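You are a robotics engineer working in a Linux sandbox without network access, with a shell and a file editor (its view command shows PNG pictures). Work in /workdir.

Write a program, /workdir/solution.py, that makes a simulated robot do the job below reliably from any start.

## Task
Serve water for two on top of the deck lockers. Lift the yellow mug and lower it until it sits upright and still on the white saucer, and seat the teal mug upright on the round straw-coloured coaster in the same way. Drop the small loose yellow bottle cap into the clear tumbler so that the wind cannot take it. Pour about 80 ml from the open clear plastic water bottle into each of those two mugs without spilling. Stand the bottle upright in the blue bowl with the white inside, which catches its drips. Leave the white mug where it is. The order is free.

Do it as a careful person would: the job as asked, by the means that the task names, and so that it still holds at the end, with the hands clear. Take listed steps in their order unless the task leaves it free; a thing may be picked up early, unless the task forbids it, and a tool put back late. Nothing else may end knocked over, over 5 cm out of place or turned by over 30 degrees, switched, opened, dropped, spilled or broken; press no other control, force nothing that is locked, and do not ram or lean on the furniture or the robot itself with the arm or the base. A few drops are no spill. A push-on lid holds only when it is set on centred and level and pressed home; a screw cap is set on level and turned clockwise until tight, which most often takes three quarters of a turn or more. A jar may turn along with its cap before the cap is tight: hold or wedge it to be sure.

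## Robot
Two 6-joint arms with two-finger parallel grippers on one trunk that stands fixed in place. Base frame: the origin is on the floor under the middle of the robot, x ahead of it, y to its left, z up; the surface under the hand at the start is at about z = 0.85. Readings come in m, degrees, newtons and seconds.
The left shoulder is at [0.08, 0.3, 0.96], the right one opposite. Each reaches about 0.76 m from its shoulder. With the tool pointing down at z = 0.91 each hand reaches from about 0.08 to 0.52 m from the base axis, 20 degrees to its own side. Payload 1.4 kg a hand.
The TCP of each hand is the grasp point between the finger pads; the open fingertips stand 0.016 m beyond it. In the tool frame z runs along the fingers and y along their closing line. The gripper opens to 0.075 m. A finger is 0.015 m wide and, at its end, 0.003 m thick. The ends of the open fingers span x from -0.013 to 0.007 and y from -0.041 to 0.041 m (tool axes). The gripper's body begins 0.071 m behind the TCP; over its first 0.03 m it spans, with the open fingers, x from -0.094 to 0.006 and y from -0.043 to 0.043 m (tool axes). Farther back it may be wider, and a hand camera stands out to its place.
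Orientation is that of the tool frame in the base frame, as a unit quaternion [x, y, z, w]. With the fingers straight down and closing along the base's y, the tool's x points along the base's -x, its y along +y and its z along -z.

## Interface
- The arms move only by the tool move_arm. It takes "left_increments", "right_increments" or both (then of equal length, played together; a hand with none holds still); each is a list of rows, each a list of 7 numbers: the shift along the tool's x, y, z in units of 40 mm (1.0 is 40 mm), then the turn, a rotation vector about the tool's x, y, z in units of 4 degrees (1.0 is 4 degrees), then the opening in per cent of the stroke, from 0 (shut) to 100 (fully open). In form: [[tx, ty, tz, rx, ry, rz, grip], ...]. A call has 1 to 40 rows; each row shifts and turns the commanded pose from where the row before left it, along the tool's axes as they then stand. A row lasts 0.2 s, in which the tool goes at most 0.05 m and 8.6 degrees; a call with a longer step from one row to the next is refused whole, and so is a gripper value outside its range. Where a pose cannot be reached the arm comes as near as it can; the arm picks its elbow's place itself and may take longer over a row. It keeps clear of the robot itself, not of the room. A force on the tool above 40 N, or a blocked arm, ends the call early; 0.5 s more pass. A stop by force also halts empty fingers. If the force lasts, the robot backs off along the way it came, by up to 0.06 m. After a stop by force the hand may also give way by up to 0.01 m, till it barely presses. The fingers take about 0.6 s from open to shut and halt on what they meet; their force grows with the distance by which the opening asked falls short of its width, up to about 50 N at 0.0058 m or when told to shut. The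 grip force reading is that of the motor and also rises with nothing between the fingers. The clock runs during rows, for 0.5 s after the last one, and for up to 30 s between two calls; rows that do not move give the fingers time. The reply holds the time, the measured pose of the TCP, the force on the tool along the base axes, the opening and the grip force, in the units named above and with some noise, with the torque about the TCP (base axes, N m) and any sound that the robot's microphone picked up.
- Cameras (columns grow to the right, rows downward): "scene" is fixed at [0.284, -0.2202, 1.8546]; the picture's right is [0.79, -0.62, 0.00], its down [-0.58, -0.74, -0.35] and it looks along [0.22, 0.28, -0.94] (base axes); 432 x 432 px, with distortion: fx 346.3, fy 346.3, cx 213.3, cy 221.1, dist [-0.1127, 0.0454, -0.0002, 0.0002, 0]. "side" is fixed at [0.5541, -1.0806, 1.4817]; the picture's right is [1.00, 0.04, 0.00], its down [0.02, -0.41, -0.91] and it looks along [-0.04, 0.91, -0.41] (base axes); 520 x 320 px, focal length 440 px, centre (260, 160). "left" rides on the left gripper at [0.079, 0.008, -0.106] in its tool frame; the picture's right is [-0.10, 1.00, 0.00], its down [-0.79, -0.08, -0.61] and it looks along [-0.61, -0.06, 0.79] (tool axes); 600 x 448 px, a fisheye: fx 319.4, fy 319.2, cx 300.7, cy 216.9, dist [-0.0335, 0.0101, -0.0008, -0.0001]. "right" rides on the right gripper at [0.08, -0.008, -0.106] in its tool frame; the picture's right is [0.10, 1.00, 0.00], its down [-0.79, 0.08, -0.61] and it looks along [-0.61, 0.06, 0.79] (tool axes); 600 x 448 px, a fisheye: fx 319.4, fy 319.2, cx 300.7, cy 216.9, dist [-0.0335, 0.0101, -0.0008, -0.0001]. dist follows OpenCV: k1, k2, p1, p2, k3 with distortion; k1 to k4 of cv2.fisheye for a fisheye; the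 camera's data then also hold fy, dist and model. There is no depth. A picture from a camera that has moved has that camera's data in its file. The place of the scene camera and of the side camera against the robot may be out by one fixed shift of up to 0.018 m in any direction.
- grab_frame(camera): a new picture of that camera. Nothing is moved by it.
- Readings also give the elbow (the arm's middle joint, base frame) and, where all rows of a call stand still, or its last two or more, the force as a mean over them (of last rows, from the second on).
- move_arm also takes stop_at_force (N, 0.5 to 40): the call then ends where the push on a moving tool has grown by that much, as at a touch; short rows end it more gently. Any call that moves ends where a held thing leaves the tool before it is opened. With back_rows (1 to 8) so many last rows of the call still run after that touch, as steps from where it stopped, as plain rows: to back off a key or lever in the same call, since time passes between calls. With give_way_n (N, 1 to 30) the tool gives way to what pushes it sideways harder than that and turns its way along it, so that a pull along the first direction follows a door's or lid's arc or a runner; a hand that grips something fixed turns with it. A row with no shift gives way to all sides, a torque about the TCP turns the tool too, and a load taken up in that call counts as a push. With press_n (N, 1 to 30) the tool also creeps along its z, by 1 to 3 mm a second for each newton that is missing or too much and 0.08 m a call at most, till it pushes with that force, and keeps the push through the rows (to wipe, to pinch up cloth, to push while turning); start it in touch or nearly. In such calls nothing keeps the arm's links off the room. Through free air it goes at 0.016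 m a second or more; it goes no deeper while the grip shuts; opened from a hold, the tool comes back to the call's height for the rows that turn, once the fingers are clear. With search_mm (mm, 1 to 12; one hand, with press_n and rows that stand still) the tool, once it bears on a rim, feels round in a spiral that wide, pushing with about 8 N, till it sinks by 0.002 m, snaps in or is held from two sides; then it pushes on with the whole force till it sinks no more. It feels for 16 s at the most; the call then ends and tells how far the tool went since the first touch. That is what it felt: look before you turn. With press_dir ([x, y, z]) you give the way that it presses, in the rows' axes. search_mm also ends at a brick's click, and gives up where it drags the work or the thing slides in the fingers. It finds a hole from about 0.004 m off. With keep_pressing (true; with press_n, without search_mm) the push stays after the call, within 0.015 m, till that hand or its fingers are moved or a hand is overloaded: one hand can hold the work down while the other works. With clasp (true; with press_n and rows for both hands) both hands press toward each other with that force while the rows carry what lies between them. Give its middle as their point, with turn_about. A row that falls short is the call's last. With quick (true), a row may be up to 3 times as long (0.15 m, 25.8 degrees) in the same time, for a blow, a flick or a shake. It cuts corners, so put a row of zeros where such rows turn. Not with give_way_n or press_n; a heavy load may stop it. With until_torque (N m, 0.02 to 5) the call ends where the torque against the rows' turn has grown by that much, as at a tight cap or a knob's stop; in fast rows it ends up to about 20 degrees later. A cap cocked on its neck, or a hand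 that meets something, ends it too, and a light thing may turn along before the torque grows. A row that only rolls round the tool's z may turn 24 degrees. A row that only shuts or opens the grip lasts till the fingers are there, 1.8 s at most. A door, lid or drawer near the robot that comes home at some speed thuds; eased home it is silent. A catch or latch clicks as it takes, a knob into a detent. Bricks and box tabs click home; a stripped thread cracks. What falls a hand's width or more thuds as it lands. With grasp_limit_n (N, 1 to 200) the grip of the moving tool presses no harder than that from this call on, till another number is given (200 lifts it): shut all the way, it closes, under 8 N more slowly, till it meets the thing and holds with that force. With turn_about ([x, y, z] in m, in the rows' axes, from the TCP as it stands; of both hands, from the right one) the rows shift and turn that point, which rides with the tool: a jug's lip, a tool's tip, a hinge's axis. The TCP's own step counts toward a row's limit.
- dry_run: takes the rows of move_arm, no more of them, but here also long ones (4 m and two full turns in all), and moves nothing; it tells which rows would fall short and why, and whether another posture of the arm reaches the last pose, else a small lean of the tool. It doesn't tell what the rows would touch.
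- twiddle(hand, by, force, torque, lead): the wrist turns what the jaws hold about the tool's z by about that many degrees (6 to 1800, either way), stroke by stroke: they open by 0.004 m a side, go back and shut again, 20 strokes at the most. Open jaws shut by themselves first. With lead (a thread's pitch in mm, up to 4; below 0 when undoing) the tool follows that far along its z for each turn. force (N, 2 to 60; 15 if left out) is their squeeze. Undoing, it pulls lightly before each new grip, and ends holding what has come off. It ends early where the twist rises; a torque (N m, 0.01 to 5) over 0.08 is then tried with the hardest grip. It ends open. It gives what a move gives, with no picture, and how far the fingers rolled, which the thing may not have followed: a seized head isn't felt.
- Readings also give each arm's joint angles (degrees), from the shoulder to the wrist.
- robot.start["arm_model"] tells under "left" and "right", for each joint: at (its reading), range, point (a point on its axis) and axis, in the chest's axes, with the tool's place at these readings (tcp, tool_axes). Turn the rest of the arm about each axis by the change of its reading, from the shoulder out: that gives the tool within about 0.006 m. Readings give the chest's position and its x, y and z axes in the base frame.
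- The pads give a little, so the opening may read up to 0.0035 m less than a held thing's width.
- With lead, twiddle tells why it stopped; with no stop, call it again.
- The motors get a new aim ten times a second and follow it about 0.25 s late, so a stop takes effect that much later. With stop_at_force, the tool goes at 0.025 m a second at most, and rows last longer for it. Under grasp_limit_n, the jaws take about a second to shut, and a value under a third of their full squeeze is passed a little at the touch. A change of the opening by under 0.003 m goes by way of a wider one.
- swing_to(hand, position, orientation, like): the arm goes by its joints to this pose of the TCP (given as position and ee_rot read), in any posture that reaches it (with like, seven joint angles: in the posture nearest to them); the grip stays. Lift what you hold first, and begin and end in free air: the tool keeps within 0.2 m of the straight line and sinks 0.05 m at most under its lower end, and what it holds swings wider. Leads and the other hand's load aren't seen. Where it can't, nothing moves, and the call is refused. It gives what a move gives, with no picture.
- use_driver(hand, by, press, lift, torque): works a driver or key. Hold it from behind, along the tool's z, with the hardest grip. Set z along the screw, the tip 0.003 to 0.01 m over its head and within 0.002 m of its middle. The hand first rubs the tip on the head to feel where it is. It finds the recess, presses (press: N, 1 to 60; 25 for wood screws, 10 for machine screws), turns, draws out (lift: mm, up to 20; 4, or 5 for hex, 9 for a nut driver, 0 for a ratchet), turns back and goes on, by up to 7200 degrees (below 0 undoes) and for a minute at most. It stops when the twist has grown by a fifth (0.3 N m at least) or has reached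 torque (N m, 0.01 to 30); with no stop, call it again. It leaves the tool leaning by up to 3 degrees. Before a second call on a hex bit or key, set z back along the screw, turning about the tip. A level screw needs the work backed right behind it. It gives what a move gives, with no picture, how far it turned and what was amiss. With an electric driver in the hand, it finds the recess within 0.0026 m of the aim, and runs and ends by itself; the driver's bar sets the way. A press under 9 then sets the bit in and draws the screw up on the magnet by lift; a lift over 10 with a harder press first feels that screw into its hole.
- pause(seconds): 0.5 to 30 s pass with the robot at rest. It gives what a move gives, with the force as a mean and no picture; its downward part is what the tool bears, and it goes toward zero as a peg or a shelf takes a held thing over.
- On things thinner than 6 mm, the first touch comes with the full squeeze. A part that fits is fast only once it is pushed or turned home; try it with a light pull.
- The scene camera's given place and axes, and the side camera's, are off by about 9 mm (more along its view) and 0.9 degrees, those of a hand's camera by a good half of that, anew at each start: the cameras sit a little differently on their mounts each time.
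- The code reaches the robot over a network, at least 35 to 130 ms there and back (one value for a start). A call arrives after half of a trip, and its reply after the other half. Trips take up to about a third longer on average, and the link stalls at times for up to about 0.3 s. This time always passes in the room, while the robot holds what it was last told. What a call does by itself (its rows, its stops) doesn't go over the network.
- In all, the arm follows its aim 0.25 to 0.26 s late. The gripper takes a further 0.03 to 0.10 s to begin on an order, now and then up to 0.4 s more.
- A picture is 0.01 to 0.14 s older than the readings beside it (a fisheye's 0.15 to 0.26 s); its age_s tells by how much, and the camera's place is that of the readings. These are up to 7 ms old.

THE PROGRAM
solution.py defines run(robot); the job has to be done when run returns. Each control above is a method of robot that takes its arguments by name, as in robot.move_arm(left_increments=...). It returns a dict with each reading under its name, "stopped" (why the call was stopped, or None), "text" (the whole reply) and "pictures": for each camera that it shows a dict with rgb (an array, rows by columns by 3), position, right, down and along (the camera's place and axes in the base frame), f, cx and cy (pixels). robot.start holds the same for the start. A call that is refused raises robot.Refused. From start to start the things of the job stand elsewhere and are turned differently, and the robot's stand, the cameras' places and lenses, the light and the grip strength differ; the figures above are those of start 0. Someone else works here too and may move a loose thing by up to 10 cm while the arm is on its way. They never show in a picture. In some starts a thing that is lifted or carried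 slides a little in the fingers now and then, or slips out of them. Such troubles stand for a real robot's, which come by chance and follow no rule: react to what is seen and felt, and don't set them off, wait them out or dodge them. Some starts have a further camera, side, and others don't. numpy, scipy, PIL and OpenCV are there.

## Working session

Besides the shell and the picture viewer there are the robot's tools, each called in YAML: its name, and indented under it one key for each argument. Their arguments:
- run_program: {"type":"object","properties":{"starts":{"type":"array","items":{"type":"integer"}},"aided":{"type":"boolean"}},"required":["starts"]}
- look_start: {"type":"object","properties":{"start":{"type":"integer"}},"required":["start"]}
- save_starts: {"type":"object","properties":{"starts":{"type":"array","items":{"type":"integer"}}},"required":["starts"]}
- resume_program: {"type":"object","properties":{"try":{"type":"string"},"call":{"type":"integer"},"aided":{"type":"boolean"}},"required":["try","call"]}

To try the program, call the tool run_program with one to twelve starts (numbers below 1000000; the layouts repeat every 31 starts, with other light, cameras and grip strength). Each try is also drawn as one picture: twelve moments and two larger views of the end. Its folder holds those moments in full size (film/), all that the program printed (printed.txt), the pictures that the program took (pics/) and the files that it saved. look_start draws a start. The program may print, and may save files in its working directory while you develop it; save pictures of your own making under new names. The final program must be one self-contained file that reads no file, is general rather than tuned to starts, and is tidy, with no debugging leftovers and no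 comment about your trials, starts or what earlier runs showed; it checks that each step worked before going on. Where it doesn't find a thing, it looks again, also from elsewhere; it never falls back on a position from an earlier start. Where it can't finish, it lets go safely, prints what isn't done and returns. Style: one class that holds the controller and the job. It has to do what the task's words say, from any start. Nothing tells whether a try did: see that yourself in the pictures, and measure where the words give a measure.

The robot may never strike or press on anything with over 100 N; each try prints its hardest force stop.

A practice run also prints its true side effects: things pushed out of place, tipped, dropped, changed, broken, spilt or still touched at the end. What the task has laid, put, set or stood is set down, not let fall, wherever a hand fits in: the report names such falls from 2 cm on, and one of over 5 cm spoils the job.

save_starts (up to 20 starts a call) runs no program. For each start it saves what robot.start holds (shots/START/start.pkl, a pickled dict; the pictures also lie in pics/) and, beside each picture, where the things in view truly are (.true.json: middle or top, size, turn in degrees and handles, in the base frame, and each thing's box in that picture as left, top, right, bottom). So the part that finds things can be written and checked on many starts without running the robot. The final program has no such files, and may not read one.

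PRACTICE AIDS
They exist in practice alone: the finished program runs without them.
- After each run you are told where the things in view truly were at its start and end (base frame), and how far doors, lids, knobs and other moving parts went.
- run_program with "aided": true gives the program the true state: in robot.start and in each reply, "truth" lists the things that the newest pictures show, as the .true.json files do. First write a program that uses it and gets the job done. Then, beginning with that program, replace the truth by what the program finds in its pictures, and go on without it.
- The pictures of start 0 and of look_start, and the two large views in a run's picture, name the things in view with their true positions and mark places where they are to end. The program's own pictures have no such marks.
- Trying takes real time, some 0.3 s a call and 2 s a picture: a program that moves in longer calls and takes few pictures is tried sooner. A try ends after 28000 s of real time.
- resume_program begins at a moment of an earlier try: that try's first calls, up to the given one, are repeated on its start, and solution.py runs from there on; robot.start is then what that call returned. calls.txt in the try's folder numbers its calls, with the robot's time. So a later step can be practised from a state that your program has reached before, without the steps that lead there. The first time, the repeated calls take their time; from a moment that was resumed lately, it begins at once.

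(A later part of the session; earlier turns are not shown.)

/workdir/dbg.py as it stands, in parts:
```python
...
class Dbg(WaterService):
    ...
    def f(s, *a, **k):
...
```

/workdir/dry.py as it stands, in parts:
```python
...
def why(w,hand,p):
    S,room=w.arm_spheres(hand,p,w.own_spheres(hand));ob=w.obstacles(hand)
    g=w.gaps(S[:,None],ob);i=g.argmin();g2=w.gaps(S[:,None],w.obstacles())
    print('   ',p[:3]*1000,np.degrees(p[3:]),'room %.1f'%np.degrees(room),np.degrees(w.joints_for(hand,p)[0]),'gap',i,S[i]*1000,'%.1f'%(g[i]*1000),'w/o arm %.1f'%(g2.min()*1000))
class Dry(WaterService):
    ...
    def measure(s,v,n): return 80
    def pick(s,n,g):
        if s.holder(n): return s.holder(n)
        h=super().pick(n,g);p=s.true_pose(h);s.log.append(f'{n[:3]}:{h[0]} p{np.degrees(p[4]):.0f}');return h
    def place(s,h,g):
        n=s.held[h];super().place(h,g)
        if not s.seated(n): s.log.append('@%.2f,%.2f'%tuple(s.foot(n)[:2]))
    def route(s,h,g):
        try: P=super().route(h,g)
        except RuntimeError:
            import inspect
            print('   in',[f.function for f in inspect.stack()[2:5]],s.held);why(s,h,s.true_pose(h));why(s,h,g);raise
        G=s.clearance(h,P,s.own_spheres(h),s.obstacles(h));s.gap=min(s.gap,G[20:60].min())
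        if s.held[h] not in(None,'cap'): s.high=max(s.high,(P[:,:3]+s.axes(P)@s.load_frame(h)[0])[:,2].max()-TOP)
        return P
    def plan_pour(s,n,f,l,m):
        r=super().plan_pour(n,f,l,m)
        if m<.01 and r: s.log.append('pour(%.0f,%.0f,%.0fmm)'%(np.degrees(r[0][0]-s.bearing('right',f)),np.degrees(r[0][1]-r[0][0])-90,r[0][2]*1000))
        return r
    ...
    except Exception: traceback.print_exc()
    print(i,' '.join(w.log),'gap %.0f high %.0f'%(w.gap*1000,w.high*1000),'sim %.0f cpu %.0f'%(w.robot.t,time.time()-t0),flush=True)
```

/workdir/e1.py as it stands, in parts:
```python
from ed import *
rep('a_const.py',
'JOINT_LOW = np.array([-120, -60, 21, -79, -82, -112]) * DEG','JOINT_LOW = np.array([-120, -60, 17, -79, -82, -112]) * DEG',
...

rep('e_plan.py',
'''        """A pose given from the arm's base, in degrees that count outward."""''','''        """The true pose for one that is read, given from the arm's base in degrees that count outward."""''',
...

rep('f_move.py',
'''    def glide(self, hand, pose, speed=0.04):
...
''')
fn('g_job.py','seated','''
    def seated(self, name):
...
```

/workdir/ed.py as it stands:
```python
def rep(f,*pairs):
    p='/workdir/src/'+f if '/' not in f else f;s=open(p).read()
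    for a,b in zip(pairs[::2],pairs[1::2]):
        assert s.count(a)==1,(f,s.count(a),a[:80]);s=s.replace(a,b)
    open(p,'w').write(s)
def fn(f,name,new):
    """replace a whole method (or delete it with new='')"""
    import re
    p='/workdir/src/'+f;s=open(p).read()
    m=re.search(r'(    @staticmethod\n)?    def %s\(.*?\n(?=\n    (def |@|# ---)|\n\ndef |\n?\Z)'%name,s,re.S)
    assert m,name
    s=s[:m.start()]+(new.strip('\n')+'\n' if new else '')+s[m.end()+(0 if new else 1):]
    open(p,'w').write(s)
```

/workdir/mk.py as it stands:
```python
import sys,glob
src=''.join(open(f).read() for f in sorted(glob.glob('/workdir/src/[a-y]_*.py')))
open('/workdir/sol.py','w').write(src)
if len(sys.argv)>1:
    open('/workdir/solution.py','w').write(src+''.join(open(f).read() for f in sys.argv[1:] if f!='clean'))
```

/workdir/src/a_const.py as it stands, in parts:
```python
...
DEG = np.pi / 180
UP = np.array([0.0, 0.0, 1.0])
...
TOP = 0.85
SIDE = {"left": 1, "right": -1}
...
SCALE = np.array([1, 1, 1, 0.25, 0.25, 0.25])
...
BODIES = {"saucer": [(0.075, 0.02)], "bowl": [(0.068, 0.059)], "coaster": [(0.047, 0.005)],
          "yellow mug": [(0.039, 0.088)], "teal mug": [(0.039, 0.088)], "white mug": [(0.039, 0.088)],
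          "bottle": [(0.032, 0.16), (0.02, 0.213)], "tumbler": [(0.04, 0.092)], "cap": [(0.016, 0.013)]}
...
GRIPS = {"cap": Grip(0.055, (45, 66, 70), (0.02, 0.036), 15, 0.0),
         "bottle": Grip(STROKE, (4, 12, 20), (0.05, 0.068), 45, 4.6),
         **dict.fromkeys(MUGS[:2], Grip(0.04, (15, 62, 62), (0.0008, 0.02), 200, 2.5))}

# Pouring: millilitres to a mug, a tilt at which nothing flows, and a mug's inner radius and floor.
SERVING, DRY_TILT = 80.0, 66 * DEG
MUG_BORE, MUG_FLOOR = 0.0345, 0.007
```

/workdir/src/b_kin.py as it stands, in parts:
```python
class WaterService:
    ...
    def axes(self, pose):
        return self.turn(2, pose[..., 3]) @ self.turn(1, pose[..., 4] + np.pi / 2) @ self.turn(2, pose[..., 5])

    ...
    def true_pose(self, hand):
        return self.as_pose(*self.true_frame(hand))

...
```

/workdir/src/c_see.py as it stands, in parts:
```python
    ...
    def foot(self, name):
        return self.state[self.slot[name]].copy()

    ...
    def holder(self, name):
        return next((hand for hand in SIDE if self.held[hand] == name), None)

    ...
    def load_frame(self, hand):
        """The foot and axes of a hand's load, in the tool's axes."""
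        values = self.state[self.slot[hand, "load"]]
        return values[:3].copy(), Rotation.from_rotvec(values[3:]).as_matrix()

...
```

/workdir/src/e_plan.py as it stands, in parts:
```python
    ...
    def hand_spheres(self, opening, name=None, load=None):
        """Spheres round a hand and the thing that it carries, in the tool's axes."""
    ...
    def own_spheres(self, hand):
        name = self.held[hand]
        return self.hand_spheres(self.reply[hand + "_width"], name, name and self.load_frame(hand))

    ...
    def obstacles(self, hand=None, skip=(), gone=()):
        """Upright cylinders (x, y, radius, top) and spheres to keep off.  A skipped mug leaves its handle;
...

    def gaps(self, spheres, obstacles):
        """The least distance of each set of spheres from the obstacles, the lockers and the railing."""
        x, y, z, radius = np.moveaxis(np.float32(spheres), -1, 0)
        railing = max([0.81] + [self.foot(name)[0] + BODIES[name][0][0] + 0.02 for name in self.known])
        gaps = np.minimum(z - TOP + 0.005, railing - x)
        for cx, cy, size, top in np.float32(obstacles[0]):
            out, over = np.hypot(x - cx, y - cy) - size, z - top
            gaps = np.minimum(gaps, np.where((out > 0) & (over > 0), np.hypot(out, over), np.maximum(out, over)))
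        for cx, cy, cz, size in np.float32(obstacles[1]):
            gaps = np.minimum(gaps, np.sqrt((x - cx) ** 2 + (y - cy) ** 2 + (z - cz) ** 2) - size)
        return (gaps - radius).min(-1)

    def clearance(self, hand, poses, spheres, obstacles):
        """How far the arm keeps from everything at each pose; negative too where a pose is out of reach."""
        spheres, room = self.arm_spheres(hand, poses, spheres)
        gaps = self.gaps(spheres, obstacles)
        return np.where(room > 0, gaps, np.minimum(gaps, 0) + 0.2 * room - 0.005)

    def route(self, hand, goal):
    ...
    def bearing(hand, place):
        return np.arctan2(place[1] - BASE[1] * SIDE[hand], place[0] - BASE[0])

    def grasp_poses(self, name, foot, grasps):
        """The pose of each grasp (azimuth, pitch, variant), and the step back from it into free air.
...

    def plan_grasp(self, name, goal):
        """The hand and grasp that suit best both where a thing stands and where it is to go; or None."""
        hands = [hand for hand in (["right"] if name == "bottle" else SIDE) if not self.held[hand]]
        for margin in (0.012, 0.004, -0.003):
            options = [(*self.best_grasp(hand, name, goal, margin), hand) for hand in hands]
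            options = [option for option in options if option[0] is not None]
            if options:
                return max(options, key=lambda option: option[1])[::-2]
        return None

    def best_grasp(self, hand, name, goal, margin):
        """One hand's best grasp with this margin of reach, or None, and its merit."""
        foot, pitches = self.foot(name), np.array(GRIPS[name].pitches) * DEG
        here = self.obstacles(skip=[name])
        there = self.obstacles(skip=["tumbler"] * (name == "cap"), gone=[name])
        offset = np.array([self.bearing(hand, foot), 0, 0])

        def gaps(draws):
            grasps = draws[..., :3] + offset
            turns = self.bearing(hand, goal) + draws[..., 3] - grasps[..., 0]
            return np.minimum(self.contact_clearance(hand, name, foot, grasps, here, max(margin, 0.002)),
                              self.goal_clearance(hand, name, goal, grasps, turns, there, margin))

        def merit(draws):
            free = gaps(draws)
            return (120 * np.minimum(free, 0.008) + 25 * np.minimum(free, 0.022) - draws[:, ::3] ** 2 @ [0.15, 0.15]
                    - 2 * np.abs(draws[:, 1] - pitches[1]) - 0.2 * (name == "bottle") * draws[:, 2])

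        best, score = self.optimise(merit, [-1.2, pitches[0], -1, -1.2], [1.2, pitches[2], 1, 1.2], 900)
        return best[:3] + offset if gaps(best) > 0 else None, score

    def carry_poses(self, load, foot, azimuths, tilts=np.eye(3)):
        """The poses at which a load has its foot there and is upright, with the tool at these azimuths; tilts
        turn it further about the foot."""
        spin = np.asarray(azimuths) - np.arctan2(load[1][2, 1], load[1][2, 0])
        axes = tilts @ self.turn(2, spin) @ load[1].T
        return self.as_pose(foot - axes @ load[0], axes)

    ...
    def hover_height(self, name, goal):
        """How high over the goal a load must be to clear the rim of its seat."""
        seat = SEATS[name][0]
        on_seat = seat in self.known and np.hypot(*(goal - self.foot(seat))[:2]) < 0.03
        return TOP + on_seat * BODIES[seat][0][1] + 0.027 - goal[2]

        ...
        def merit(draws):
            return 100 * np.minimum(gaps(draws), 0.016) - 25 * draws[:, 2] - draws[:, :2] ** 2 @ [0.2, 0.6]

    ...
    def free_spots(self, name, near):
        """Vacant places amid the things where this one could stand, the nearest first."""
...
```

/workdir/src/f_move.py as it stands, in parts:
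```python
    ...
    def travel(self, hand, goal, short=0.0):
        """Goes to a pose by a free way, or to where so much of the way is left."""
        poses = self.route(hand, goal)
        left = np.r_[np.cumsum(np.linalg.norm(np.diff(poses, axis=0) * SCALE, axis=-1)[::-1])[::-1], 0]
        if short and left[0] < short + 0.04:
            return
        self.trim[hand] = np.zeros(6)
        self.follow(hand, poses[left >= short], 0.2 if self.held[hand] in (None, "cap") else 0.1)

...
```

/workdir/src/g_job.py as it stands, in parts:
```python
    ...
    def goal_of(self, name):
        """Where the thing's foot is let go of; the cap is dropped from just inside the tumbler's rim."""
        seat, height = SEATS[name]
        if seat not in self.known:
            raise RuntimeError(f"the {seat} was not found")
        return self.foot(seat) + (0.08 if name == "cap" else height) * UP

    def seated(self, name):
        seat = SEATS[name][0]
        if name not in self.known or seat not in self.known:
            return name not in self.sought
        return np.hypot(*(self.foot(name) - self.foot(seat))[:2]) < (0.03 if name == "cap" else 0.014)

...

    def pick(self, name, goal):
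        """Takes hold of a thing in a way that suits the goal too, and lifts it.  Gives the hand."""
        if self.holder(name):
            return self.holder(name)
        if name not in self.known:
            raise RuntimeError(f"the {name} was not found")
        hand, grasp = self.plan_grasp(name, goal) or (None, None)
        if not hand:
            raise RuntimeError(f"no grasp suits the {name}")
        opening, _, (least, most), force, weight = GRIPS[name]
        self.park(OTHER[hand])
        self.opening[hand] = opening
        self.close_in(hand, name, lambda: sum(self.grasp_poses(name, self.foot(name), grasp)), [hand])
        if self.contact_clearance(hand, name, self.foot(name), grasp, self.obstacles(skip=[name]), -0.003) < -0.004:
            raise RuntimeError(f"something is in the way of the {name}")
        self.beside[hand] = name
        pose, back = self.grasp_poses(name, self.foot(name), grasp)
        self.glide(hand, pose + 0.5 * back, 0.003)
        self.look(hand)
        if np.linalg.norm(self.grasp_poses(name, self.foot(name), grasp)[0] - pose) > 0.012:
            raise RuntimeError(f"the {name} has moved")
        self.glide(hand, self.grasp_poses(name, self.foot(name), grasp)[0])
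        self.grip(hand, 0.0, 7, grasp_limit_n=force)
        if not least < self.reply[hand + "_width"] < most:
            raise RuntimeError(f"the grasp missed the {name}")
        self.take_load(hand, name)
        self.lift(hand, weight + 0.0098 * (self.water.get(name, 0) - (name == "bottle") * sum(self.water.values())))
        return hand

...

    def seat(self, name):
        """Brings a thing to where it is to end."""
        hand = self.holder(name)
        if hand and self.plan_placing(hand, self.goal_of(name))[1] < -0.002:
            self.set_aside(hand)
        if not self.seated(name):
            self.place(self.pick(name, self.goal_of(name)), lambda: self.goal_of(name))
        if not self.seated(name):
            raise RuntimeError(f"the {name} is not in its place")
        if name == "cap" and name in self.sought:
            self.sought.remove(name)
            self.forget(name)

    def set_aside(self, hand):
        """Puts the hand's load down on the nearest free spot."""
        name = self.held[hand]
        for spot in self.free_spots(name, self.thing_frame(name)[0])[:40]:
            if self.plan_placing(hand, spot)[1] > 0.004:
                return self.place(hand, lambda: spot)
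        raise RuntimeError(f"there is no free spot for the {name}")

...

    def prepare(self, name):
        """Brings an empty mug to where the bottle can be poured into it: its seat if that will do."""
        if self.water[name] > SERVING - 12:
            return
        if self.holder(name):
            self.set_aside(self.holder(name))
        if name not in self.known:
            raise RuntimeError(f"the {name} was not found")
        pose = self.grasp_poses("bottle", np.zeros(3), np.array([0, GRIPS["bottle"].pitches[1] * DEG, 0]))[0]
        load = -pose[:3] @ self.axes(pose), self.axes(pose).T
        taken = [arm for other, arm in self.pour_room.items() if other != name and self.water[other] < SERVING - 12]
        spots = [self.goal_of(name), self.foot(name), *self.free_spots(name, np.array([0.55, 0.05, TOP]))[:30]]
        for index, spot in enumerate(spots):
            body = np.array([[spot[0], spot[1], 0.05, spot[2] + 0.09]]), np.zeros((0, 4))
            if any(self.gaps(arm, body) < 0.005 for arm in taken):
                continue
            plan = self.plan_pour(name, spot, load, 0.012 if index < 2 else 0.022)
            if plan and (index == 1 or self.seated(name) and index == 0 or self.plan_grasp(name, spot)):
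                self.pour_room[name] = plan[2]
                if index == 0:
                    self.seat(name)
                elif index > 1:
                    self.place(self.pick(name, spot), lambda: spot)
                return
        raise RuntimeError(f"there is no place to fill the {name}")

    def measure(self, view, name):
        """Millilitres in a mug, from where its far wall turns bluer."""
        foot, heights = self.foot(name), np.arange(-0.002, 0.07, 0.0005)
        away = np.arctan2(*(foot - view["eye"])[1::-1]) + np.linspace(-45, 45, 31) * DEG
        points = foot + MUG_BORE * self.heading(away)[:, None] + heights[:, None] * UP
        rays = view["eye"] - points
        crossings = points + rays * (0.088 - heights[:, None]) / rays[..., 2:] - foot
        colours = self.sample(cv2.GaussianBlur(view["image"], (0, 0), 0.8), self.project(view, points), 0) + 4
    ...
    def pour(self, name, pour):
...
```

```bash
cd /workdir && cat > e2.py <<'EOF'
from ed import *
fn('e_plan.py','gaps','''
    def gaps(self, spheres, obstacles):
        """The least distance of each set of spheres from the obstacles, the lockers and the railing; distances
        beyond a hand's width are not told apart."""
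        x, y, z, radius = np.ascontiguousarray(np.moveaxis(np.float32(spheres), -1, 0))
        railing = max([0.81] + [self.foot(name)[0] + BODIES[name][0][0] + 0.02 for name in self.known])
        gaps = np.minimum(z - TOP + 0.005, railing - x)
        for cx, cy, size, top in np.float32(obstacles[0]):
            out, over = np.sqrt((x - cx) ** 2 + (y - cy) ** 2) - size, z - top
            apart = np.sqrt(np.maximum(out, 0) ** 2 + np.maximum(over, 0) ** 2)
            gaps = np.minimum(gaps, apart + np.minimum(np.maximum(out, over), 0))
        low, high = (np.array([bound(part) for part in (x, y, z)]) for bound in (np.min, np.max))
        balls = obstacles[1]
        near = np.linalg.norm(balls[:, :3] - balls[:, :3].clip(low, high), axis=-1) < balls[:, 3] + 0.11
        for cx, cy, cz, size in np.float32(balls[near]):
            gaps = np.minimum(gaps, np.sqrt((x - cx) ** 2 + (y - cy) ** 2 + (z - cz) ** 2) - size)
        return (gaps - radius).min(-1)
''')
fn('e_plan.py','route','''
    def route(self, hand, start, goal, spheres, obstacles, carrying):
        """Poses along a smooth curve that keeps clear of everything, and keeps low with a load; or None."""

        def curve(bends, count):
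            t = np.linspace(0, 1, count)[:, None]
            return start + t * (goal - start) + t * (1 - t) * np.c_[4 * (1 - t) ** 2, 6 * t * (1 - t), 4 * t * t] @ bends

        def costs(bends):
            poses = curve(bends, 24)
            gaps = self.clearance(hand, poses, spheres, obstacles)
            steps = np.linalg.norm(np.diff(poses, axis=-2) * SCALE, axis=-1)
            danger = np.maximum(wide - gaps, 0) ** 2 + 0.1 * np.maximum(0.006 - gaps, 0)
            height = carrying * np.maximum(poses[..., 1:, 2] - min(start[2], goal[2]), 0)
            return (steps * (1 + 30 * height) + (steps + 0.004) * 8000 * (danger[..., 1:] + danger[..., :-1])).sum(-1)

        def varied(elite, count, width):
            noise = self.random.standard_normal((count, 3, 6)) + self.random.standard_normal((count, 1, 6))
            bends = elite[np.arange(count) % len(elite)] + width * spread * noise * self.random.random((count, 1, 1))
            return np.concatenate([elite, bends])

        wide, elite = 0.024 if carrying else 0.03, np.zeros((1, 3, 6))
        span = np.clip(np.linalg.norm((goal - start) * SCALE), 0.12, 0.25)
        spread = span * np.array([0.35, 0.35, 0.35, 1.2, 0 if carrying else 1.2, 0])
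        for effort in range(4):
            for width in (1 + effort, 1, 0.6, 0.4, 0.25, 0.15) * bool(effort):
                bends = varied(elite, 80 * effort * (1 + (width > 1)), width)
                elite = bends[np.argsort(costs(bends))[:8]]
            poses = curve(elite[0], 80)
            gaps = self.clearance(hand, poses, spheres, obstacles)
            ends = min(gaps[0], gaps[-1]) - 0.003
            if gaps[-1] < -0.004:
                return None
            if gaps.min() > min((wide, 0.012, 0.009, 0.006)[effort], ends) and (effort or gaps[20:60].min() > wide):
                return poses
        return None
''')
fn('e_plan.py','plan_grasp','''
    def plan_grasp(self, name, goal):
        """The best way to take a thing and carry it to the goal, or None."""
        hands = [hand for hand in (["right"] if name == "bottle" else SIDE) if not self.held[hand]]
        for margin in (0.012, 0.004, -0.003, -0.003):
            plans = [plan for plan in (self.best_grasp(hand, name, goal, margin) for hand in hands) if plan]
            if plans:
                return max(plans, key=lambda plan: plan.merit - 12 * plan.peak)
        return None
''')
rep('e_plan.py','''        """One hand's best grasp with this margin of reach, or None, and its merit."""''','''        """One hand's best grasp with this margin of reach, or None."""''',
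'''        return best[:3] + offset if gaps(best) > 0 else None, score
''','''        if gaps(best) < 0:
            return None
        grasp = best[:3] + offset
        start = self.grasp_poses(name, foot, grasp)[0]
        load = (foot - start[:3]) @ self.axes(start), self.axes(start).T
        end = self.carry_poses(load, goal + self.hover_height(name, goal) * UP, self.bearing(hand, goal) + best[3])
        start[2] += self.hover_height(name, foot)
        way = self.route(hand, start, end, self.hand_spheres(0.01, name, load), self.obstacles(gone=[name]), True)
        return None if way is None else Plan(hand, grasp, score, way[:, 2].max() - start[2])
''')
rep('a_const.py','''
# Pouring:''','''# A way to take a thing: the hand, the grasp, how good it is, and how high the thing must rise on its way.
Plan = namedtuple("Plan", "hand grasp merit peak")

# Pouring:''')
rep('f_move.py','''        poses = self.route(hand, goal)
''','''        carrying = self.held[hand] not in (None, "cap")
        poses = self.route(hand, self.true_pose(hand), goal, self.own_spheres(hand), self.obstacles(hand), carrying)
        if poses is None:
            raise RuntimeError(f"the {hand} arm has no free way")
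''','0.2 if self.held[hand] in (None, "cap") else 0.1','0.1 if carrying else 0.2')
rep('g_job.py','''    def pick(self, name, goal):''','''    def pick(self, name, goal, plan=None):''',
'''        hand, grasp = self.plan_grasp(name, goal) or (None, None)
        if not hand:
            raise RuntimeError(f"no grasp suits the {name}")
''','''        plan = plan or self.plan_grasp(name, goal)
        if not plan:
            raise RuntimeError(f"no grasp suits the {name}")
        hand, grasp = plan[:2]
''','''    def seat(self, name):''','''    def seat(self, name, plan=None):''','self.pick(name, self.goal_of(name)), lambda','self.pick(name, self.goal_of(name), plan), lambda')
fn('g_job.py','prepare','''
    def prepare(self, name):
        """Brings an empty mug to where the bottle can be poured into it: its seat if that will do."""
        if self.water[name] > SERVING - 12:
            return
        if self.holder(name):
            self.set_aside(self.holder(name))
        if name not in self.known:
            raise RuntimeError(f"the {name} was not found")
        spots = self.free_spots(name, np.array([0.55, 0.05, TOP]))[:25]
        choices = [(self.goal_of(name), 0.05), (self.foot(name), 0)] + [(spot, 0.05) for spot in spots[:8]]
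        for spot, peak in choices[self.seated(name):] + [(spot, 1) for spot in [self.goal_of(name), *spots]]:
            room = self.pourable(name, spot, 0.012 if peak == 0 else 0.016)
            plan = room is not None and peak and self.plan_grasp(name, spot)
            if room is not None and (not peak or plan and plan.peak < peak):
                self.pour_room[name] = room
                if plan and spot[2] > TOP + 0.002:
                    self.seat(name, plan)
                elif plan:
                    self.place(self.pick(name, spot, plan), lambda: spot)
                return
        raise RuntimeError(f"there is no place to fill the {name}")

    def pourable(self, name, spot, margin):
        """The room that a pour would take with the mug at this spot; None if it or the other mug's can't be made."""
        body = np.array([[spot[0], spot[1], 0.05, spot[2] + 0.09]]), np.zeros((0, 4))
        for other, room in self.pour_room.items():
            if other != name and self.water[other] < SERVING - 12 and self.gaps(room, body) < 0.005:
                return None
        pose = self.grasp_poses("bottle", np.zeros(3), np.array([0, GRIPS["bottle"].pitches[1] * DEG, 0]))[0]
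        plan = self.plan_pour(name, spot, (-pose[:3] @ self.axes(pose), self.axes(pose).T), margin)
        return plan and plan[2]
''')
s=open('/workdir/dry.py').read()
a=s.index("    def route(s,h,g):");b=s.index("    def plan_pour")
s=s[:a]+'''    def travel(s,h,g,short=0.):
        s.real=True
        try: super().travel(h,g,short)
        except RuntimeError:
            import inspect
            print('   in',[f.function for f in inspect.stack()[1:4]],s.held);why(s,h,s.true_pose(h));why(s,h,g);raise
        finally: s.real=False
    real=False
    def route(s,h,*a):
        P=super().route(h,*a)
        if s.real and P is not None:
            G=s.clearance(h,P,s.own_spheres(h),s.obstacles(h));s.gap=min(s.gap,G[20:60].min())
            if s.held[h] not in(None,'cap'):
                z=(P[:,:3]+s.axes(P)@s.load_frame(h)[0])[:,2].max()-TOP
                if z>(.105 if s.held[h]=='bottle' else .06): s.log.append('^%.0f'%(z*1000))
        return P
'''+s[b:]
s=s.replace("def pick(s,n,g):","def pick(s,n,g,*a):").replace("super().pick(n,g)","super().pick(n,g,*a)").replace("'gap %.0f high %.0f'%(w.gap*1000,w.high*1000)","'gap %.0f'%(w.gap*1000)")
open('/workdir/dry.py','w').write(s)
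EOF
python e2.py && python mk.py && export OMP_NUM_THREADS=1; (python dry.py $(seq 0 2 30) > d0.txt 2>&1 &) ; python dry.py $(seq 1 2 29) > d1.txt 2>&1; sleep 25; cat d0.txt d1.txt | grep -v "Water is served"
```

```text
Traceback (most recent call last):
  File "/workdir/dry.py", line 76, in <module>
    try: w.serve()
         ~~~~~~~^^
  File "/workdir/sol.py", line 1566, in serve
    self.attempt(step, name)
    ~~~~~~~~~~~~^^^^^^^^^^^^
  File "/workdir/sol.py", line 1550, in attempt
    if self.tried(step, *arguments):
       ~~~~~~~~~~^^^^^^^^^^^^^^^^^^
  File "/workdir/sol.py", line 1541, in tried
    step(*arguments)
    ~~~~^^^^^^^^^^^^
  File "/workdir/sol.py", line 1369, in prepare
    for spot, peak in choices[self.seated(name):] + [(spot, 1) for spot in [self.goal_of(name), *spots]]:
                      ~~~~~~~^^^^^^^^^^^^^^^^^^^^
TypeError: slice indices must be integers or None or have an __index__ method
0 cap:l p66 gap 30 sim 54 cpu 1
Traceback (most recent call last):
  File "/workdir/dry.py", line 76, in <module>
    try: w.serve()
         ~~~~~~~^^
  File "/workdir/sol.py", line 1566, in serve
    self.attempt(step, name)
    ~~~~~~~~~~~~^^^^^^^^^^^^
  File "/workdir/sol.py", line 1550, in attempt
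    if self.tried(step, *arguments):
       ~~~~~~~~~~^^^^^^^^^^^^^^^^^^
  File "/workdir/sol.py", line 1541, in tried
    step(*arguments)
    ~~~~^^^^^^^^^^^^
  File "/workdir/sol.py", line 1369, in prepare
    for spot, peak in choices[self.seated(name):] + [(spot, 1) for spot in [self.goal_of(name), *spots]]:
                      ~~~~~~~^^^^^^^^^^^^^^^^^^^^
TypeError: slice indices must be integers or None or have an __index__ method
2 cap:l p66 gap 29 sim 54 cpu 1
Traceback (most recent call last):
  File "/workdir/dry.py", line 76, in <module>
    try: w.serve()
         ~~~~~~~^^
  File "/workdir/sol.py", line 1566, in serve
    self.attempt(step, name)
    ~~~~~~~~~~~~^^^^^^^^^^^^
  File "/workdir/sol.py", line 1550, in attempt
    if self.tried(step, *arguments):
       ~~~~~~~~~~^^^^^^^^^^^^^^^^^^
  File "/workdir/sol.py", line 1541, in tried
    step(*arguments)
    ~~~~^^^^^^^^^^^^
  File "/workdir/sol.py", line 1369, in prepare
    for spot, peak in choices[self.seated(name):] + [(spot, 1) for spot in [self.goal_of(name), *spots]]:
                      ~~~~~~~^^^^^^^^^^^^^^^^^^^^
TypeError: slice indices must be integers or None or have an __index__ method
4 cap:l p66 gap 31 sim 54 cpu 1
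Traceback (most recent call last):
  File "/workdir/dry.py", line 76, in <module>
    try: w.serve()
         ~~~~~~~^^
  File "/workdir/sol.py", line 1566, in serve
    self.attempt(step, name)
    ~~~~~~~~~~~~^^^^^^^^^^^^
  File "/workdir/sol.py", line 1550, in attempt
    if self.tried(step, *arguments):
       ~~~~~~~~~~^^^^^^^^^^^^^^^^^^
  File "/workdir/sol.py", line 1541, in tried
    step(*arguments)
    ~~~~^^^^^^^^^^^^
  File "/workdir/sol.py", line 1369, in prepare
    for spot, peak in choices[self.seated(name):] + [(spot, 1) for spot in [self.goal_of(name), *spots]]:
                      ~~~~~~~^^^^^^^^^^^^^^^^^^^^
TypeError: slice indices must be integers or None or have an __index__ method
6 cap:l p66 gap 29 sim 54 cpu 1
Traceback (most recent call last):
  File "/workdir/dry.py", line 76, in <module>
    try: w.serve()
         ~~~~~~~^^
  File "/workdir/sol.py", line 1566, in serve
    self.attempt(step, name)
    ~~~~~~~~~~~~^^^^^^^^^^^^
  File "/workdir/sol.py", line 1550, in attempt
    if self.tried(step, *arguments):
       ~~~~~~~~~~^^^^^^^^^^^^^^^^^^
  File "/workdir/sol.py", line 1541, in tried
    step(*arguments)
    ~~~~^^^^^^^^^^^^
  File "/workdir/sol.py", line 1369, in prepare
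    for spot, peak in choices[self.seated(name):] + [(spot, 1) for spot in [self.goal_of(name), *spots]]:
                      ~~~~~~~^^^^^^^^^^^^^^^^^^^^
TypeError: slice indices must be integers or None or have an __index__ method
8 cap:l p66 gap 31 sim 55 cpu 1
Traceback (most recent call last):
  File "/workdir/dry.py", line 76, in <module>
    try: w.serve()
         ~~~~~~~^^
  File "/workdir/sol.py", line 1566, in serve
    self.attempt(step, name)
    ~~~~~~~~~~~~^^^^^^^^^^^^
  File "/workdir/sol.py", line 1550, in attempt
    if self.tried(step, *arguments):
       ~~~~~~~~~~^^^^^^^^^^^^^^^^^^
  File "/workdir/sol.py", line 1541, in tried
    step(*arguments)
    ~~~~^^^^^^^^^^^^
  File "/workdir/sol.py", line 1369, in prepare
    for spot, peak in choices[self.seated(name):] + [(spot, 1) for spot in [self.goal_of(name), *spots]]:
                      ~~~~~~~^^^^^^^^^^^^^^^^^^^^
TypeError: slice indices must be integers or None or have an __index__ method
10 cap:l p66 gap 30 sim 54 cpu 1
Traceback (most recent call last):
  File "/workdir/dry.py", line 76, in <module>
    try: w.serve()
         ~~~~~~~^^
  File "/workdir/sol.py", line 1566, in serve
    self.attempt(step, name)
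    ~~~~~~~~~~~~^^^^^^^^^^^^
  File "/workdir/sol.py", line 1550, in attempt
    if self.tried(step, *arguments):
       ~~~~~~~~~~^^^^^^^^^^^^^^^^^^
  File "/workdir/sol.py", line 1541, in tried
    step(*arguments)
    ~~~~^^^^^^^^^^^^
  File "/workdir/sol.py", line 1369, in prepare
    for spot, peak in choices[self.seated(name):] + [(spot, 1) for spot in [self.goal_of(name), *spots]]:
                      ~~~~~~~^^^^^^^^^^^^^^^^^^^^
TypeError: slice indices must be integers or None or have an __index__ method
12 cap:l p70 gap 29 sim 56 cpu 1
Traceback (most recent call last):
  File "/workdir/dry.py", line 76, in <module>
    try: w.serve()
         ~~~~~~~^^
  File "/workdir/sol.py", line 1566, in serve
    self.attempt(step, name)
    ~~~~~~~~~~~~^^^^^^^^^^^^
  File "/workdir/sol.py", line 1550, in attempt
    if self.tried(step, *arguments):
       ~~~~~~~~~~^^^^^^^^^^^^^^^^^^
  File "/workdir/sol.py", line 1541, in tried
    step(*arguments)
    ~~~~^^^^^^^^^^^^
  File "/workdir/sol.py", line 1369, in prepare
    for spot, peak in choices[self.seated(name):] + [(spot, 1) for spot in [self.goal_of(name), *spots]]:
                      ~~~~~~~^^^^^^^^^^^^^^^^^^^^
TypeError: slice indices must be integers or None or have an __index__ method
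14 cap:l p66 gap 29 sim 55 cpu 1
Traceback (most recent call last):
  File "/workdir/dry.py", line 76, in <module>
    try: w.serve()
         ~~~~~~~^^
  File "/workdir/sol.py", line 1566, in serve
    self.attempt(step, name)
    ~~~~~~~~~~~~^^^^^^^^^^^^
  File "/workdir/sol.py", line 1550, in attempt
    if self.tried(step, *arguments):
       ~~~~~~~~~~^^^^^^^^^^^^^^^^^^
  File "/workdir/sol.py", line 1541, in tried
    step(*arguments)
    ~~~~^^^^^^^^^^^^
  File "/workdir/sol.py", line 1369, in prepare
    for spot, peak in choices[self.seated(name):] + [(spot, 1) for spot in [self.goal_of(name), *spots]]:
                      ~~~~~~~^^^^^^^^^^^^^^^^^^^^
TypeError: slice indices must be integers or None or have an __index__ method
16 cap:l p66 gap 30 sim 54 cpu 1
Traceback (most recent call last):
  File "/workdir/dry.py", line 76, in <module>
    try: w.serve()
         ~~~~~~~^^
  File "/workdir/sol.py", line 1566, in serve
    self.attempt(step, name)
    ~~~~~~~~~~~~^^^^^^^^^^^^
  File "/workdir/sol.py", line 1550, in attempt
    if self.tried(step, *arguments):
       ~~~~~~~~~~^^^^^^^^^^^^^^^^^^
  File "/workdir/sol.py", line 1541, in tried
    step(*arguments)
    ~~~~^^^^^^^^^^^^
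  File "/workdir/sol.py", line 1369, in prepare
    for spot, peak in choices[self.seated(name):] + [(spot, 1) for spot in [self.goal_of(name), *spots]]:
                      ~~~~~~~^^^^^^^^^^^^^^^^^^^^
TypeError: slice indices must be integers or None or have an __index__ method
18 cap:l p66 gap 29 sim 54 cpu 1
Traceback (most recent call last):
  File "/workdir/dry.py", line 76, in <module>
    try: w.serve()
         ~~~~~~~^^
  File "/workdir/sol.py", line 1566, in serve
    self.attempt(step, name)
    ~~~~~~~~~~~~^^^^^^^^^^^^
  File "/workdir/sol.py", line 1550, in attempt
    if self.tried(step, *arguments):
       ~~~~~~~~~~^^^^^^^^^^^^^^^^^^
  File "/workdir/sol.py", line 1541, in tried
    step(*arguments)
    ~~~~^^^^^^^^^^^^
  File "/workdir/sol.py", line 1369, in prepare
    for spot, peak in choices[self.seated(name):] + [(spot, 1) for spot in [self.goal_of(name), *spots]]:
                      ~~~~~~~^^^^^^^^^^^^^^^^^^^^
TypeError: slice indices must be integers or None or have an __index__ method
20 cap:l p66 gap 32 sim 55 cpu 1
Traceback (most recent call last):
  File "/workdir/dry.py", line 76, in <module>
    try: w.serve()
         ~~~~~~~^^
  File "/workdir/sol.py", line 1566, in serve
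    self.attempt(step, name)
    ~~~~~~~~~~~~^^^^^^^^^^^^
  File "/workdir/sol.py", line 1550, in attempt
    if self.tried(step, *arguments):
       ~~~~~~~~~~^^^^^^^^^^^^^^^^^^
  File "/workdir/sol.py", line 1541, in tried
    step(*arguments)
    ~~~~^^^^^^^^^^^^
  File "/workdir/sol.py", line 1369, in prepare
    for spot, peak in choices[self.seated(name):] + [(spot, 1) for spot in [self.goal_of(name), *spots]]:
                      ~~~~~~~^^^^^^^^^^^^^^^^^^^^
TypeError: slice indices must be integers or None or have an __index__ method
22 cap:l p66 gap 28 sim 55 cpu 1
Traceback (most recent call last):
  File "/workdir/dry.py", line 76, in <module>
    try: w.serve()
         ~~~~~~~^^
  File "/workdir/sol.py", line 1566, in serve
    self.attempt(step, name)
    ~~~~~~~~~~~~^^^^^^^^^^^^
  File "/workdir/sol.py", line 1550, in attempt
    if self.tried(step, *arguments):
       ~~~~~~~~~~^^^^^^^^^^^^^^^^^^
  File "/workdir/sol.py", line 1541, in tried
    step(*arguments)
    ~~~~^^^^^^^^^^^^
  File "/workdir/sol.py", line 1369, in prepare
    for spot, peak in choices[self.seated(name):] + [(spot, 1) for spot in [self.goal_of(name), *spots]]:
                      ~~~~~~~^^^^^^^^^^^^^^^^^^^^
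TypeError: slice indices must be integers or None or have an __index__ method
24 cap:l p66 gap 30 sim 54 cpu 2
Traceback (most recent call last):
  File "/workdir/dry.py", line 76, in <module>
    try: w.serve()
         ~~~~~~~^^
  File "/workdir/sol.py", line 1566, in serve
    self.attempt(step, name)
    ~~~~~~~~~~~~^^^^^^^^^^^^
  File "/workdir/sol.py", line 1550, in attempt
    if self.tried(step, *arguments):
       ~~~~~~~~~~^^^^^^^^^^^^^^^^^^
  File "/workdir/sol.py", line 1541, in tried
    step(*arguments)
    ~~~~^^^^^^^^^^^^
  File "/workdir/sol.py", line 1369, in prepare
    for spot, peak in choices[self.seated(name):] + [(spot, 1) for spot in [self.goal_of(name), *spots]]:
                      ~~~~~~~^^^^^^^^^^^^^^^^^^^^
TypeError: slice indices must be integers or None or have an __index__ method
26 cap:l p66 gap 30 sim 55 cpu 1
Traceback (most recent call last):
  File "/workdir/dry.py", line 76, in <module>
    try: w.serve()
         ~~~~~~~^^
  File "/workdir/sol.py", line 1566, in serve
    self.attempt(step, name)
    ~~~~~~~~~~~~^^^^^^^^^^^^
  File "/workdir/sol.py", line 1550, in attempt
    if self.tried(step, *arguments):
       ~~~~~~~~~~^^^^^^^^^^^^^^^^^^
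  File "/workdir/sol.py", line 1541, in tried
    step(*arguments)
    ~~~~^^^^^^^^^^^^
  File "/workdir/sol.py", line 1369, in prepare
    for spot, peak in choices[self.seated(name):] + [(spot, 1) for spot in [self.goal_of(name), *spots]]:
                      ~~~~~~~^^^^^^^^^^^^^^^^^^^^
TypeError: slice indices must be integers or None or have an __index__ method
28 cap:l p70 gap 32 sim 55 cpu 1
Traceback (most recent call last):
  File "/workdir/dry.py", line 76, in <module>
    try: w.serve()
         ~~~~~~~^^
  File "/workdir/sol.py", line 1566, in serve
    self.attempt(step, name)
    ~~~~~~~~~~~~^^^^^^^^^^^^
  File "/workdir/sol.py", line 1550, in attempt
    if self.tried(step, *arguments):
       ~~~~~~~~~~^^^^^^^^^^^^^^^^^^
  File "/workdir/sol.py", line 1541, in tried
    step(*arguments)
    ~~~~^^^^^^^^^^^^
  File "/workdir/sol.py", line 1369, in prepare
    for spot, peak in choices[self.seated(name):] + [(spot, 1) for spot in [self.goal_of(name), *spots]]:
                      ~~~~~~~^^^^^^^^^^^^^^^^^^^^
TypeError: slice indices must be integers or None or have an __index__ method
30 cap:l p66 gap 32 sim 55 cpu 1
Traceback (most recent call last):
  File "/workdir/dry.py", line 76, in <module>
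    try: w.serve()
         ~~~~~~~^^
  File "/workdir/sol.py", line 1566, in serve
    self.attempt(step, name)
    ~~~~~~~~~~~~^^^^^^^^^^^^
  File "/workdir/sol.py", line 1550, in attempt
    if self.tried(step, *arguments):
       ~~~~~~~~~~^^^^^^^^^^^^^^^^^^
  File "/workdir/sol.py", line 1541, in tried
    step(*arguments)
    ~~~~^^^^^^^^^^^^
  File "/workdir/sol.py", line 1369, in prepare
    for spot, peak in choices[self.seated(name):] + [(spot, 1) for spot in [self.goal_of(name), *spots]]:
                      ~~~~~~~^^^^^^^^^^^^^^^^^^^^
TypeError: slice indices must be integers or None or have an __index__ method
1 cap:l p66 gap 29 sim 54 cpu 1
Traceback (most recent call last):
  File "/workdir/dry.py", line 76, in <module>
    try: w.serve()
         ~~~~~~~^^
  File "/workdir/sol.py", line 1566, in serve
    self.attempt(step, name)
    ~~~~~~~~~~~~^^^^^^^^^^^^
  File "/workdir/sol.py", line 1550, in attempt
    if self.tried(step, *arguments):
       ~~~~~~~~~~^^^^^^^^^^^^^^^^^^
  File "/workdir/sol.py", line 1541, in tried
    step(*arguments)
    ~~~~^^^^^^^^^^^^
  File "/workdir/sol.py", line 1369, in prepare
    for spot, peak in choices[self.seated(name):] + [(spot, 1) for spot in [self.goal_of(name), *spots]]:
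                      ~~~~~~~^^^^^^^^^^^^^^^^^^^^
TypeError: slice indices must be integers or None or have an __index__ method
3 cap:l p66 gap 29 sim 54 cpu 1
Traceback (most recent call last):
  File "/workdir/dry.py", line 76, in <module>
    try: w.serve()
         ~~~~~~~^^
  File "/workdir/sol.py", line 1566, in serve
    self.attempt(step, name)
    ~~~~~~~~~~~~^^^^^^^^^^^^
  File "/workdir/sol.py", line 1550, in attempt
    if self.tried(step, *arguments):
       ~~~~~~~~~~^^^^^^^^^^^^^^^^^^
  File "/workdir/sol.py", line 1541, in tried
    step(*arguments)
    ~~~~^^^^^^^^^^^^
  File "/workdir/sol.py", line 1369, in prepare
    for spot, peak in choices[self.seated(name):] + [(spot, 1) for spot in [self.goal_of(name), *spots]]:
                      ~~~~~~~^^^^^^^^^^^^^^^^^^^^
TypeError: slice indices must be integers or None or have an __index__ method
5 cap:l p66 gap 30 sim 54 cpu 1
Traceback (most recent call last):
  File "/workdir/dry.py", line 76, in <module>
    try: w.serve()
         ~~~~~~~^^
  File "/workdir/sol.py", line 1566, in serve
    self.attempt(step, name)
    ~~~~~~~~~~~~^^^^^^^^^^^^
  File "/workdir/sol.py", line 1550, in attempt
    if self.tried(step, *arguments):
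       ~~~~~~~~~~^^^^^^^^^^^^^^^^^^
  File "/workdir/sol.py", line 1541, in tried
    step(*arguments)
    ~~~~^^^^^^^^^^^^
  File "/workdir/sol.py", line 1369, in prepare
    for spot, peak in choices[self.seated(name):] + [(spot, 1) for spot in [self.goal_of(name), *spots]]:
                      ~~~~~~~^^^^^^^^^^^^^^^^^^^^
TypeError: slice indices must be integers or None or have an __index__ method
7 cap:l p66 gap 29 sim 55 cpu 1
Traceback (most recent call last):
  File "/workdir/dry.py", line 76, in <module>
    try: w.serve()
         ~~~~~~~^^
  File "/workdir/sol.py", line 1566, in serve
    self.attempt(step, name)
    ~~~~~~~~~~~~^^^^^^^^^^^^
  File "/workdir/sol.py", line 1550, in attempt
    if self.tried(step, *arguments):
       ~~~~~~~~~~^^^^^^^^^^^^^^^^^^
  File "/workdir/sol.py", line 1541, in tried
    step(*arguments)
    ~~~~^^^^^^^^^^^^
  File "/workdir/sol.py", line 1369, in prepare
    for spot, peak in choices[self.seated(name):] + [(spot, 1) for spot in [self.goal_of(name), *spots]]:
                      ~~~~~~~^^^^^^^^^^^^^^^^^^^^
TypeError: slice indices must be integers or None or have an __index__ method
9 cap:l p66 gap 27 sim 55 cpu 1
Traceback (most recent call last):
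  File "/workdir/dry.py", line 76, in <module>
    try: w.serve()
         ~~~~~~~^^
  File "/workdir/sol.py", line 1566, in serve
    self.attempt(step, name)
    ~~~~~~~~~~~~^^^^^^^^^^^^
  File "/workdir/sol.py", line 1550, in attempt
    if self.tried(step, *arguments):
       ~~~~~~~~~~^^^^^^^^^^^^^^^^^^
  File "/workdir/sol.py", line 1541, in tried
    step(*arguments)
    ~~~~^^^^^^^^^^^^
  File "/workdir/sol.py", line 1369, in prepare
    for spot, peak in choices[self.seated(name):] + [(spot, 1) for spot in [self.goal_of(name), *spots]]:
                      ~~~~~~~^^^^^^^^^^^^^^^^^^^^
TypeError: slice indices must be integers or None or have an __index__ method
11 cap:l p66 gap 30 sim 54 cpu 1
Traceback (most recent call last):
  File "/workdir/dry.py", line 76, in <module>
    try: w.serve()
         ~~~~~~~^^
  File "/workdir/sol.py", line 1566, in serve
    self.attempt(step, name)
    ~~~~~~~~~~~~^^^^^^^^^^^^
  File "/workdir/sol.py", line 1550, in attempt
    if self.tried(step, *arguments):
       ~~~~~~~~~~^^^^^^^^^^^^^^^^^^
  File "/workdir/sol.py", line 1541, in tried
    step(*arguments)
    ~~~~^^^^^^^^^^^^
  File "/workdir/sol.py", line 1369, in prepare
    for spot, peak in choices[self.seated(name):] + [(spot, 1) for spot in [self.goal_of(name), *spots]]:
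                      ~~~~~~~^^^^^^^^^^^^^^^^^^^^
TypeError: slice indices must be integers or None or have an __index__ method
13 cap:l p66 gap 29 sim 54 cpu 1
Traceback (most recent call last):
  File "/workdir/dry.py", line 76, in <module>
    try: w.serve()
         ~~~~~~~^^
  File "/workdir/sol.py", line 1566, in serve
    self.attempt(step, name)
    ~~~~~~~~~~~~^^^^^^^^^^^^
  File "/workdir/sol.py", line 1550, in attempt
    if self.tried(step, *arguments):
       ~~~~~~~~~~^^^^^^^^^^^^^^^^^^
  File "/workdir/sol.py", line 1541, in tried
    step(*arguments)
    ~~~~^^^^^^^^^^^^
  File "/workdir/sol.py", line 1369, in prepare
    for spot, peak in choices[self.seated(name):] + [(spot, 1) for spot in [self.goal_of(name), *spots]]:
                      ~~~~~~~^^^^^^^^^^^^^^^^^^^^
TypeError: slice indices must be integers or None or have an __index__ method
15 cap:l p70 gap 31 sim 55 cpu 1
Traceback (most recent call last):
  File "/workdir/dry.py", line 76, in <module>
    try: w.serve()
         ~~~~~~~^^
  File "/workdir/sol.py", line 1566, in serve
    self.attempt(step, name)
    ~~~~~~~~~~~~^^^^^^^^^^^^
  File "/workdir/sol.py", line 1550, in attempt
    if self.tried(step, *arguments):
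       ~~~~~~~~~~^^^^^^^^^^^^^^^^^^
  File "/workdir/sol.py", line 1541, in tried
    step(*arguments)
    ~~~~^^^^^^^^^^^^
  File "/workdir/sol.py", line 1369, in prepare
    for spot, peak in choices[self.seated(name):] + [(spot, 1) for spot in [self.goal_of(name), *spots]]:
                      ~~~~~~~^^^^^^^^^^^^^^^^^^^^
TypeError: slice indices must be integers or None or have an __index__ method
17 cap:l p45 gap 30 sim 54 cpu 1
Traceback (most recent call last):
  File "/workdir/dry.py", line 76, in <module>
    try: w.serve()
         ~~~~~~~^^
  File "/workdir/sol.py", line 1566, in serve
    self.attempt(step, name)
    ~~~~~~~~~~~~^^^^^^^^^^^^
  File "/workdir/sol.py", line 1550, in attempt
    if self.tried(step, *arguments):
       ~~~~~~~~~~^^^^^^^^^^^^^^^^^^
  File "/workdir/sol.py", line 1541, in tried
    step(*arguments)
    ~~~~^^^^^^^^^^^^
  File "/workdir/sol.py", line 1369, in prepare
    for spot, peak in choices[self.seated(name):] + [(spot, 1) for spot in [self.goal_of(name), *spots]]:
                      ~~~~~~~^^^^^^^^^^^^^^^^^^^^
TypeError: slice indices must be integers or None or have an __index__ method
19 cap:l p66 gap 29 sim 54 cpu 1
Traceback (most recent call last):
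  File "/workdir/dry.py", line 76, in <module>
    try: w.serve()
         ~~~~~~~^^
  File "/workdir/sol.py", line 1566, in serve
    self.attempt(step, name)
    ~~~~~~~~~~~~^^^^^^^^^^^^
  File "/workdir/sol.py", line 1550, in attempt
    if self.tried(step, *arguments):
       ~~~~~~~~~~^^^^^^^^^^^^^^^^^^
  File "/workdir/sol.py", line 1541, in tried
    step(*arguments)
    ~~~~^^^^^^^^^^^^
  File "/workdir/sol.py", line 1369, in prepare
    for spot, peak in choices[self.seated(name):] + [(spot, 1) for spot in [self.goal_of(name), *spots]]:
                      ~~~~~~~^^^^^^^^^^^^^^^^^^^^
TypeError: slice indices must be integers or None or have an __index__ method
21 cap:l p66 gap 29 sim 55 cpu 1
Traceback (most recent call last):
  File "/workdir/dry.py", line 76, in <module>
    try: w.serve()
         ~~~~~~~^^
  File "/workdir/sol.py", line 1566, in serve
    self.attempt(step, name)
    ~~~~~~~~~~~~^^^^^^^^^^^^
  File "/workdir/sol.py", line 1550, in attempt
    if self.tried(step, *arguments):
       ~~~~~~~~~~^^^^^^^^^^^^^^^^^^
  File "/workdir/sol.py", line 1541, in tried
    step(*arguments)
    ~~~~^^^^^^^^^^^^
  File "/workdir/sol.py", line 1369, in prepare
    for spot, peak in choices[self.seated(name):] + [(spot, 1) for spot in [self.goal_of(name), *spots]]:
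                      ~~~~~~~^^^^^^^^^^^^^^^^^^^^
TypeError: slice indices must be integers or None or have an __index__ method
23 cap:l p66 gap 30 sim 55 cpu 1
Traceback (most recent call last):
  File "/workdir/dry.py", line 76, in <module>
    try: w.serve()
         ~~~~~~~^^
  File "/workdir/sol.py", line 1566, in serve
    self.attempt(step, name)
    ~~~~~~~~~~~~^^^^^^^^^^^^
  File "/workdir/sol.py", line 1550, in attempt
    if self.tried(step, *arguments):
       ~~~~~~~~~~^^^^^^^^^^^^^^^^^^
  File "/workdir/sol.py", line 1541, in tried
    step(*arguments)
    ~~~~^^^^^^^^^^^^
  File "/workdir/sol.py", line 1369, in prepare
    for spot, peak in choices[self.seated(name):] + [(spot, 1) for spot in [self.goal_of(name), *spots]]:
                      ~~~~~~~^^^^^^^^^^^^^^^^^^^^
TypeError: slice indices must be integers or None or have an __index__ method
25 cap:l p66 gap 31 sim 54 cpu 1
Traceback (most recent call last):
  File "/workdir/dry.py", line 76, in <module>
    try: w.serve()
         ~~~~~~~^^
  File "/workdir/sol.py", line 1566, in serve
    self.attempt(step, name)
    ~~~~~~~~~~~~^^^^^^^^^^^^
  File "/workdir/sol.py", line 1550, in attempt
    if self.tried(step, *arguments):
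       ~~~~~~~~~~^^^^^^^^^^^^^^^^^^
  File "/workdir/sol.py", line 1541, in tried
    step(*arguments)
    ~~~~^^^^^^^^^^^^
  File "/workdir/sol.py", line 1369, in prepare
    for spot, peak in choices[self.seated(name):] + [(spot, 1) for spot in [self.goal_of(name), *spots]]:
                      ~~~~~~~^^^^^^^^^^^^^^^^^^^^
TypeError: slice indices must be integers or None or have an __index__ method
27 cap:l p66 gap 30 sim 54 cpu 1
Traceback (most recent call last):
  File "/workdir/dry.py", line 76, in <module>
    try: w.serve()
         ~~~~~~~^^
  File "/workdir/sol.py", line 1566, in serve
    self.attempt(step, name)
    ~~~~~~~~~~~~^^^^^^^^^^^^
  File "/workdir/sol.py", line 1550, in attempt
    if self.tried(step, *arguments):
       ~~~~~~~~~~^^^^^^^^^^^^^^^^^^
  File "/workdir/sol.py", line 1541, in tried
    step(*arguments)
    ~~~~^^^^^^^^^^^^
  File "/workdir/sol.py", line 1369, in prepare
    for spot, peak in choices[self.seated(name):] + [(spot, 1) for spot in [self.goal_of(name), *spots]]:
                      ~~~~~~~^^^^^^^^^^^^^^^^^^^^
TypeError: slice indices must be integers or None or have an __index__ method
29 cap:l p49 gap 27 sim 55 cpu 1
```

```bash
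cd /workdir && python - <<'EOF'
from ed import *
rep('g_job.py','return np.hypot(*(self.foot(name) - self.foot(seat))[:2]) < (0.03 if name == "cap" else 0.014)','return bool(np.hypot(*(self.foot(name) - self.foot(seat))[:2]) < (0.03 if name == "cap" else 0.014))')
EOF
cat > dryall.sh <<'EOF'
export OMP_NUM_THREADS=1; cd /workdir; python mk.py
timeout 560 python dry.py $(seq $1 2 $2) > d0.txt 2>&1 &
timeout 560 python dry.py $(seq $(($1+1)) 2 $2) > d1.txt 2>&1; wait
cat d0.txt d1.txt | grep -v "Water is served" | sed 's/cap:l p[0-9]* //;s/pour(/(/g;s/bot:r //' | cut -c1-150 | head -${3:-45}
EOF
OMP_NUM_THREADS=1 python mk.py; OMP_NUM_THREADS=1 python dry.py 21 2>&1 | tail -5 | cut -c1-200
```

```text
137 s: the bottle does not reach the yellow mug
147 s: the bottle does not reach the yellow mug
154 s: the bottle does not reach the yellow mug
Water is served.
21 cap:l p66 bot:r p14 pour(-1,-17,35mm) tea:r p30 yel:l p25 yel:l p44 @0.54,0.05 bot:r p12 pour(-15,-17,35mm) yel:l p49 gap 18 sim 425 cpu 25
```

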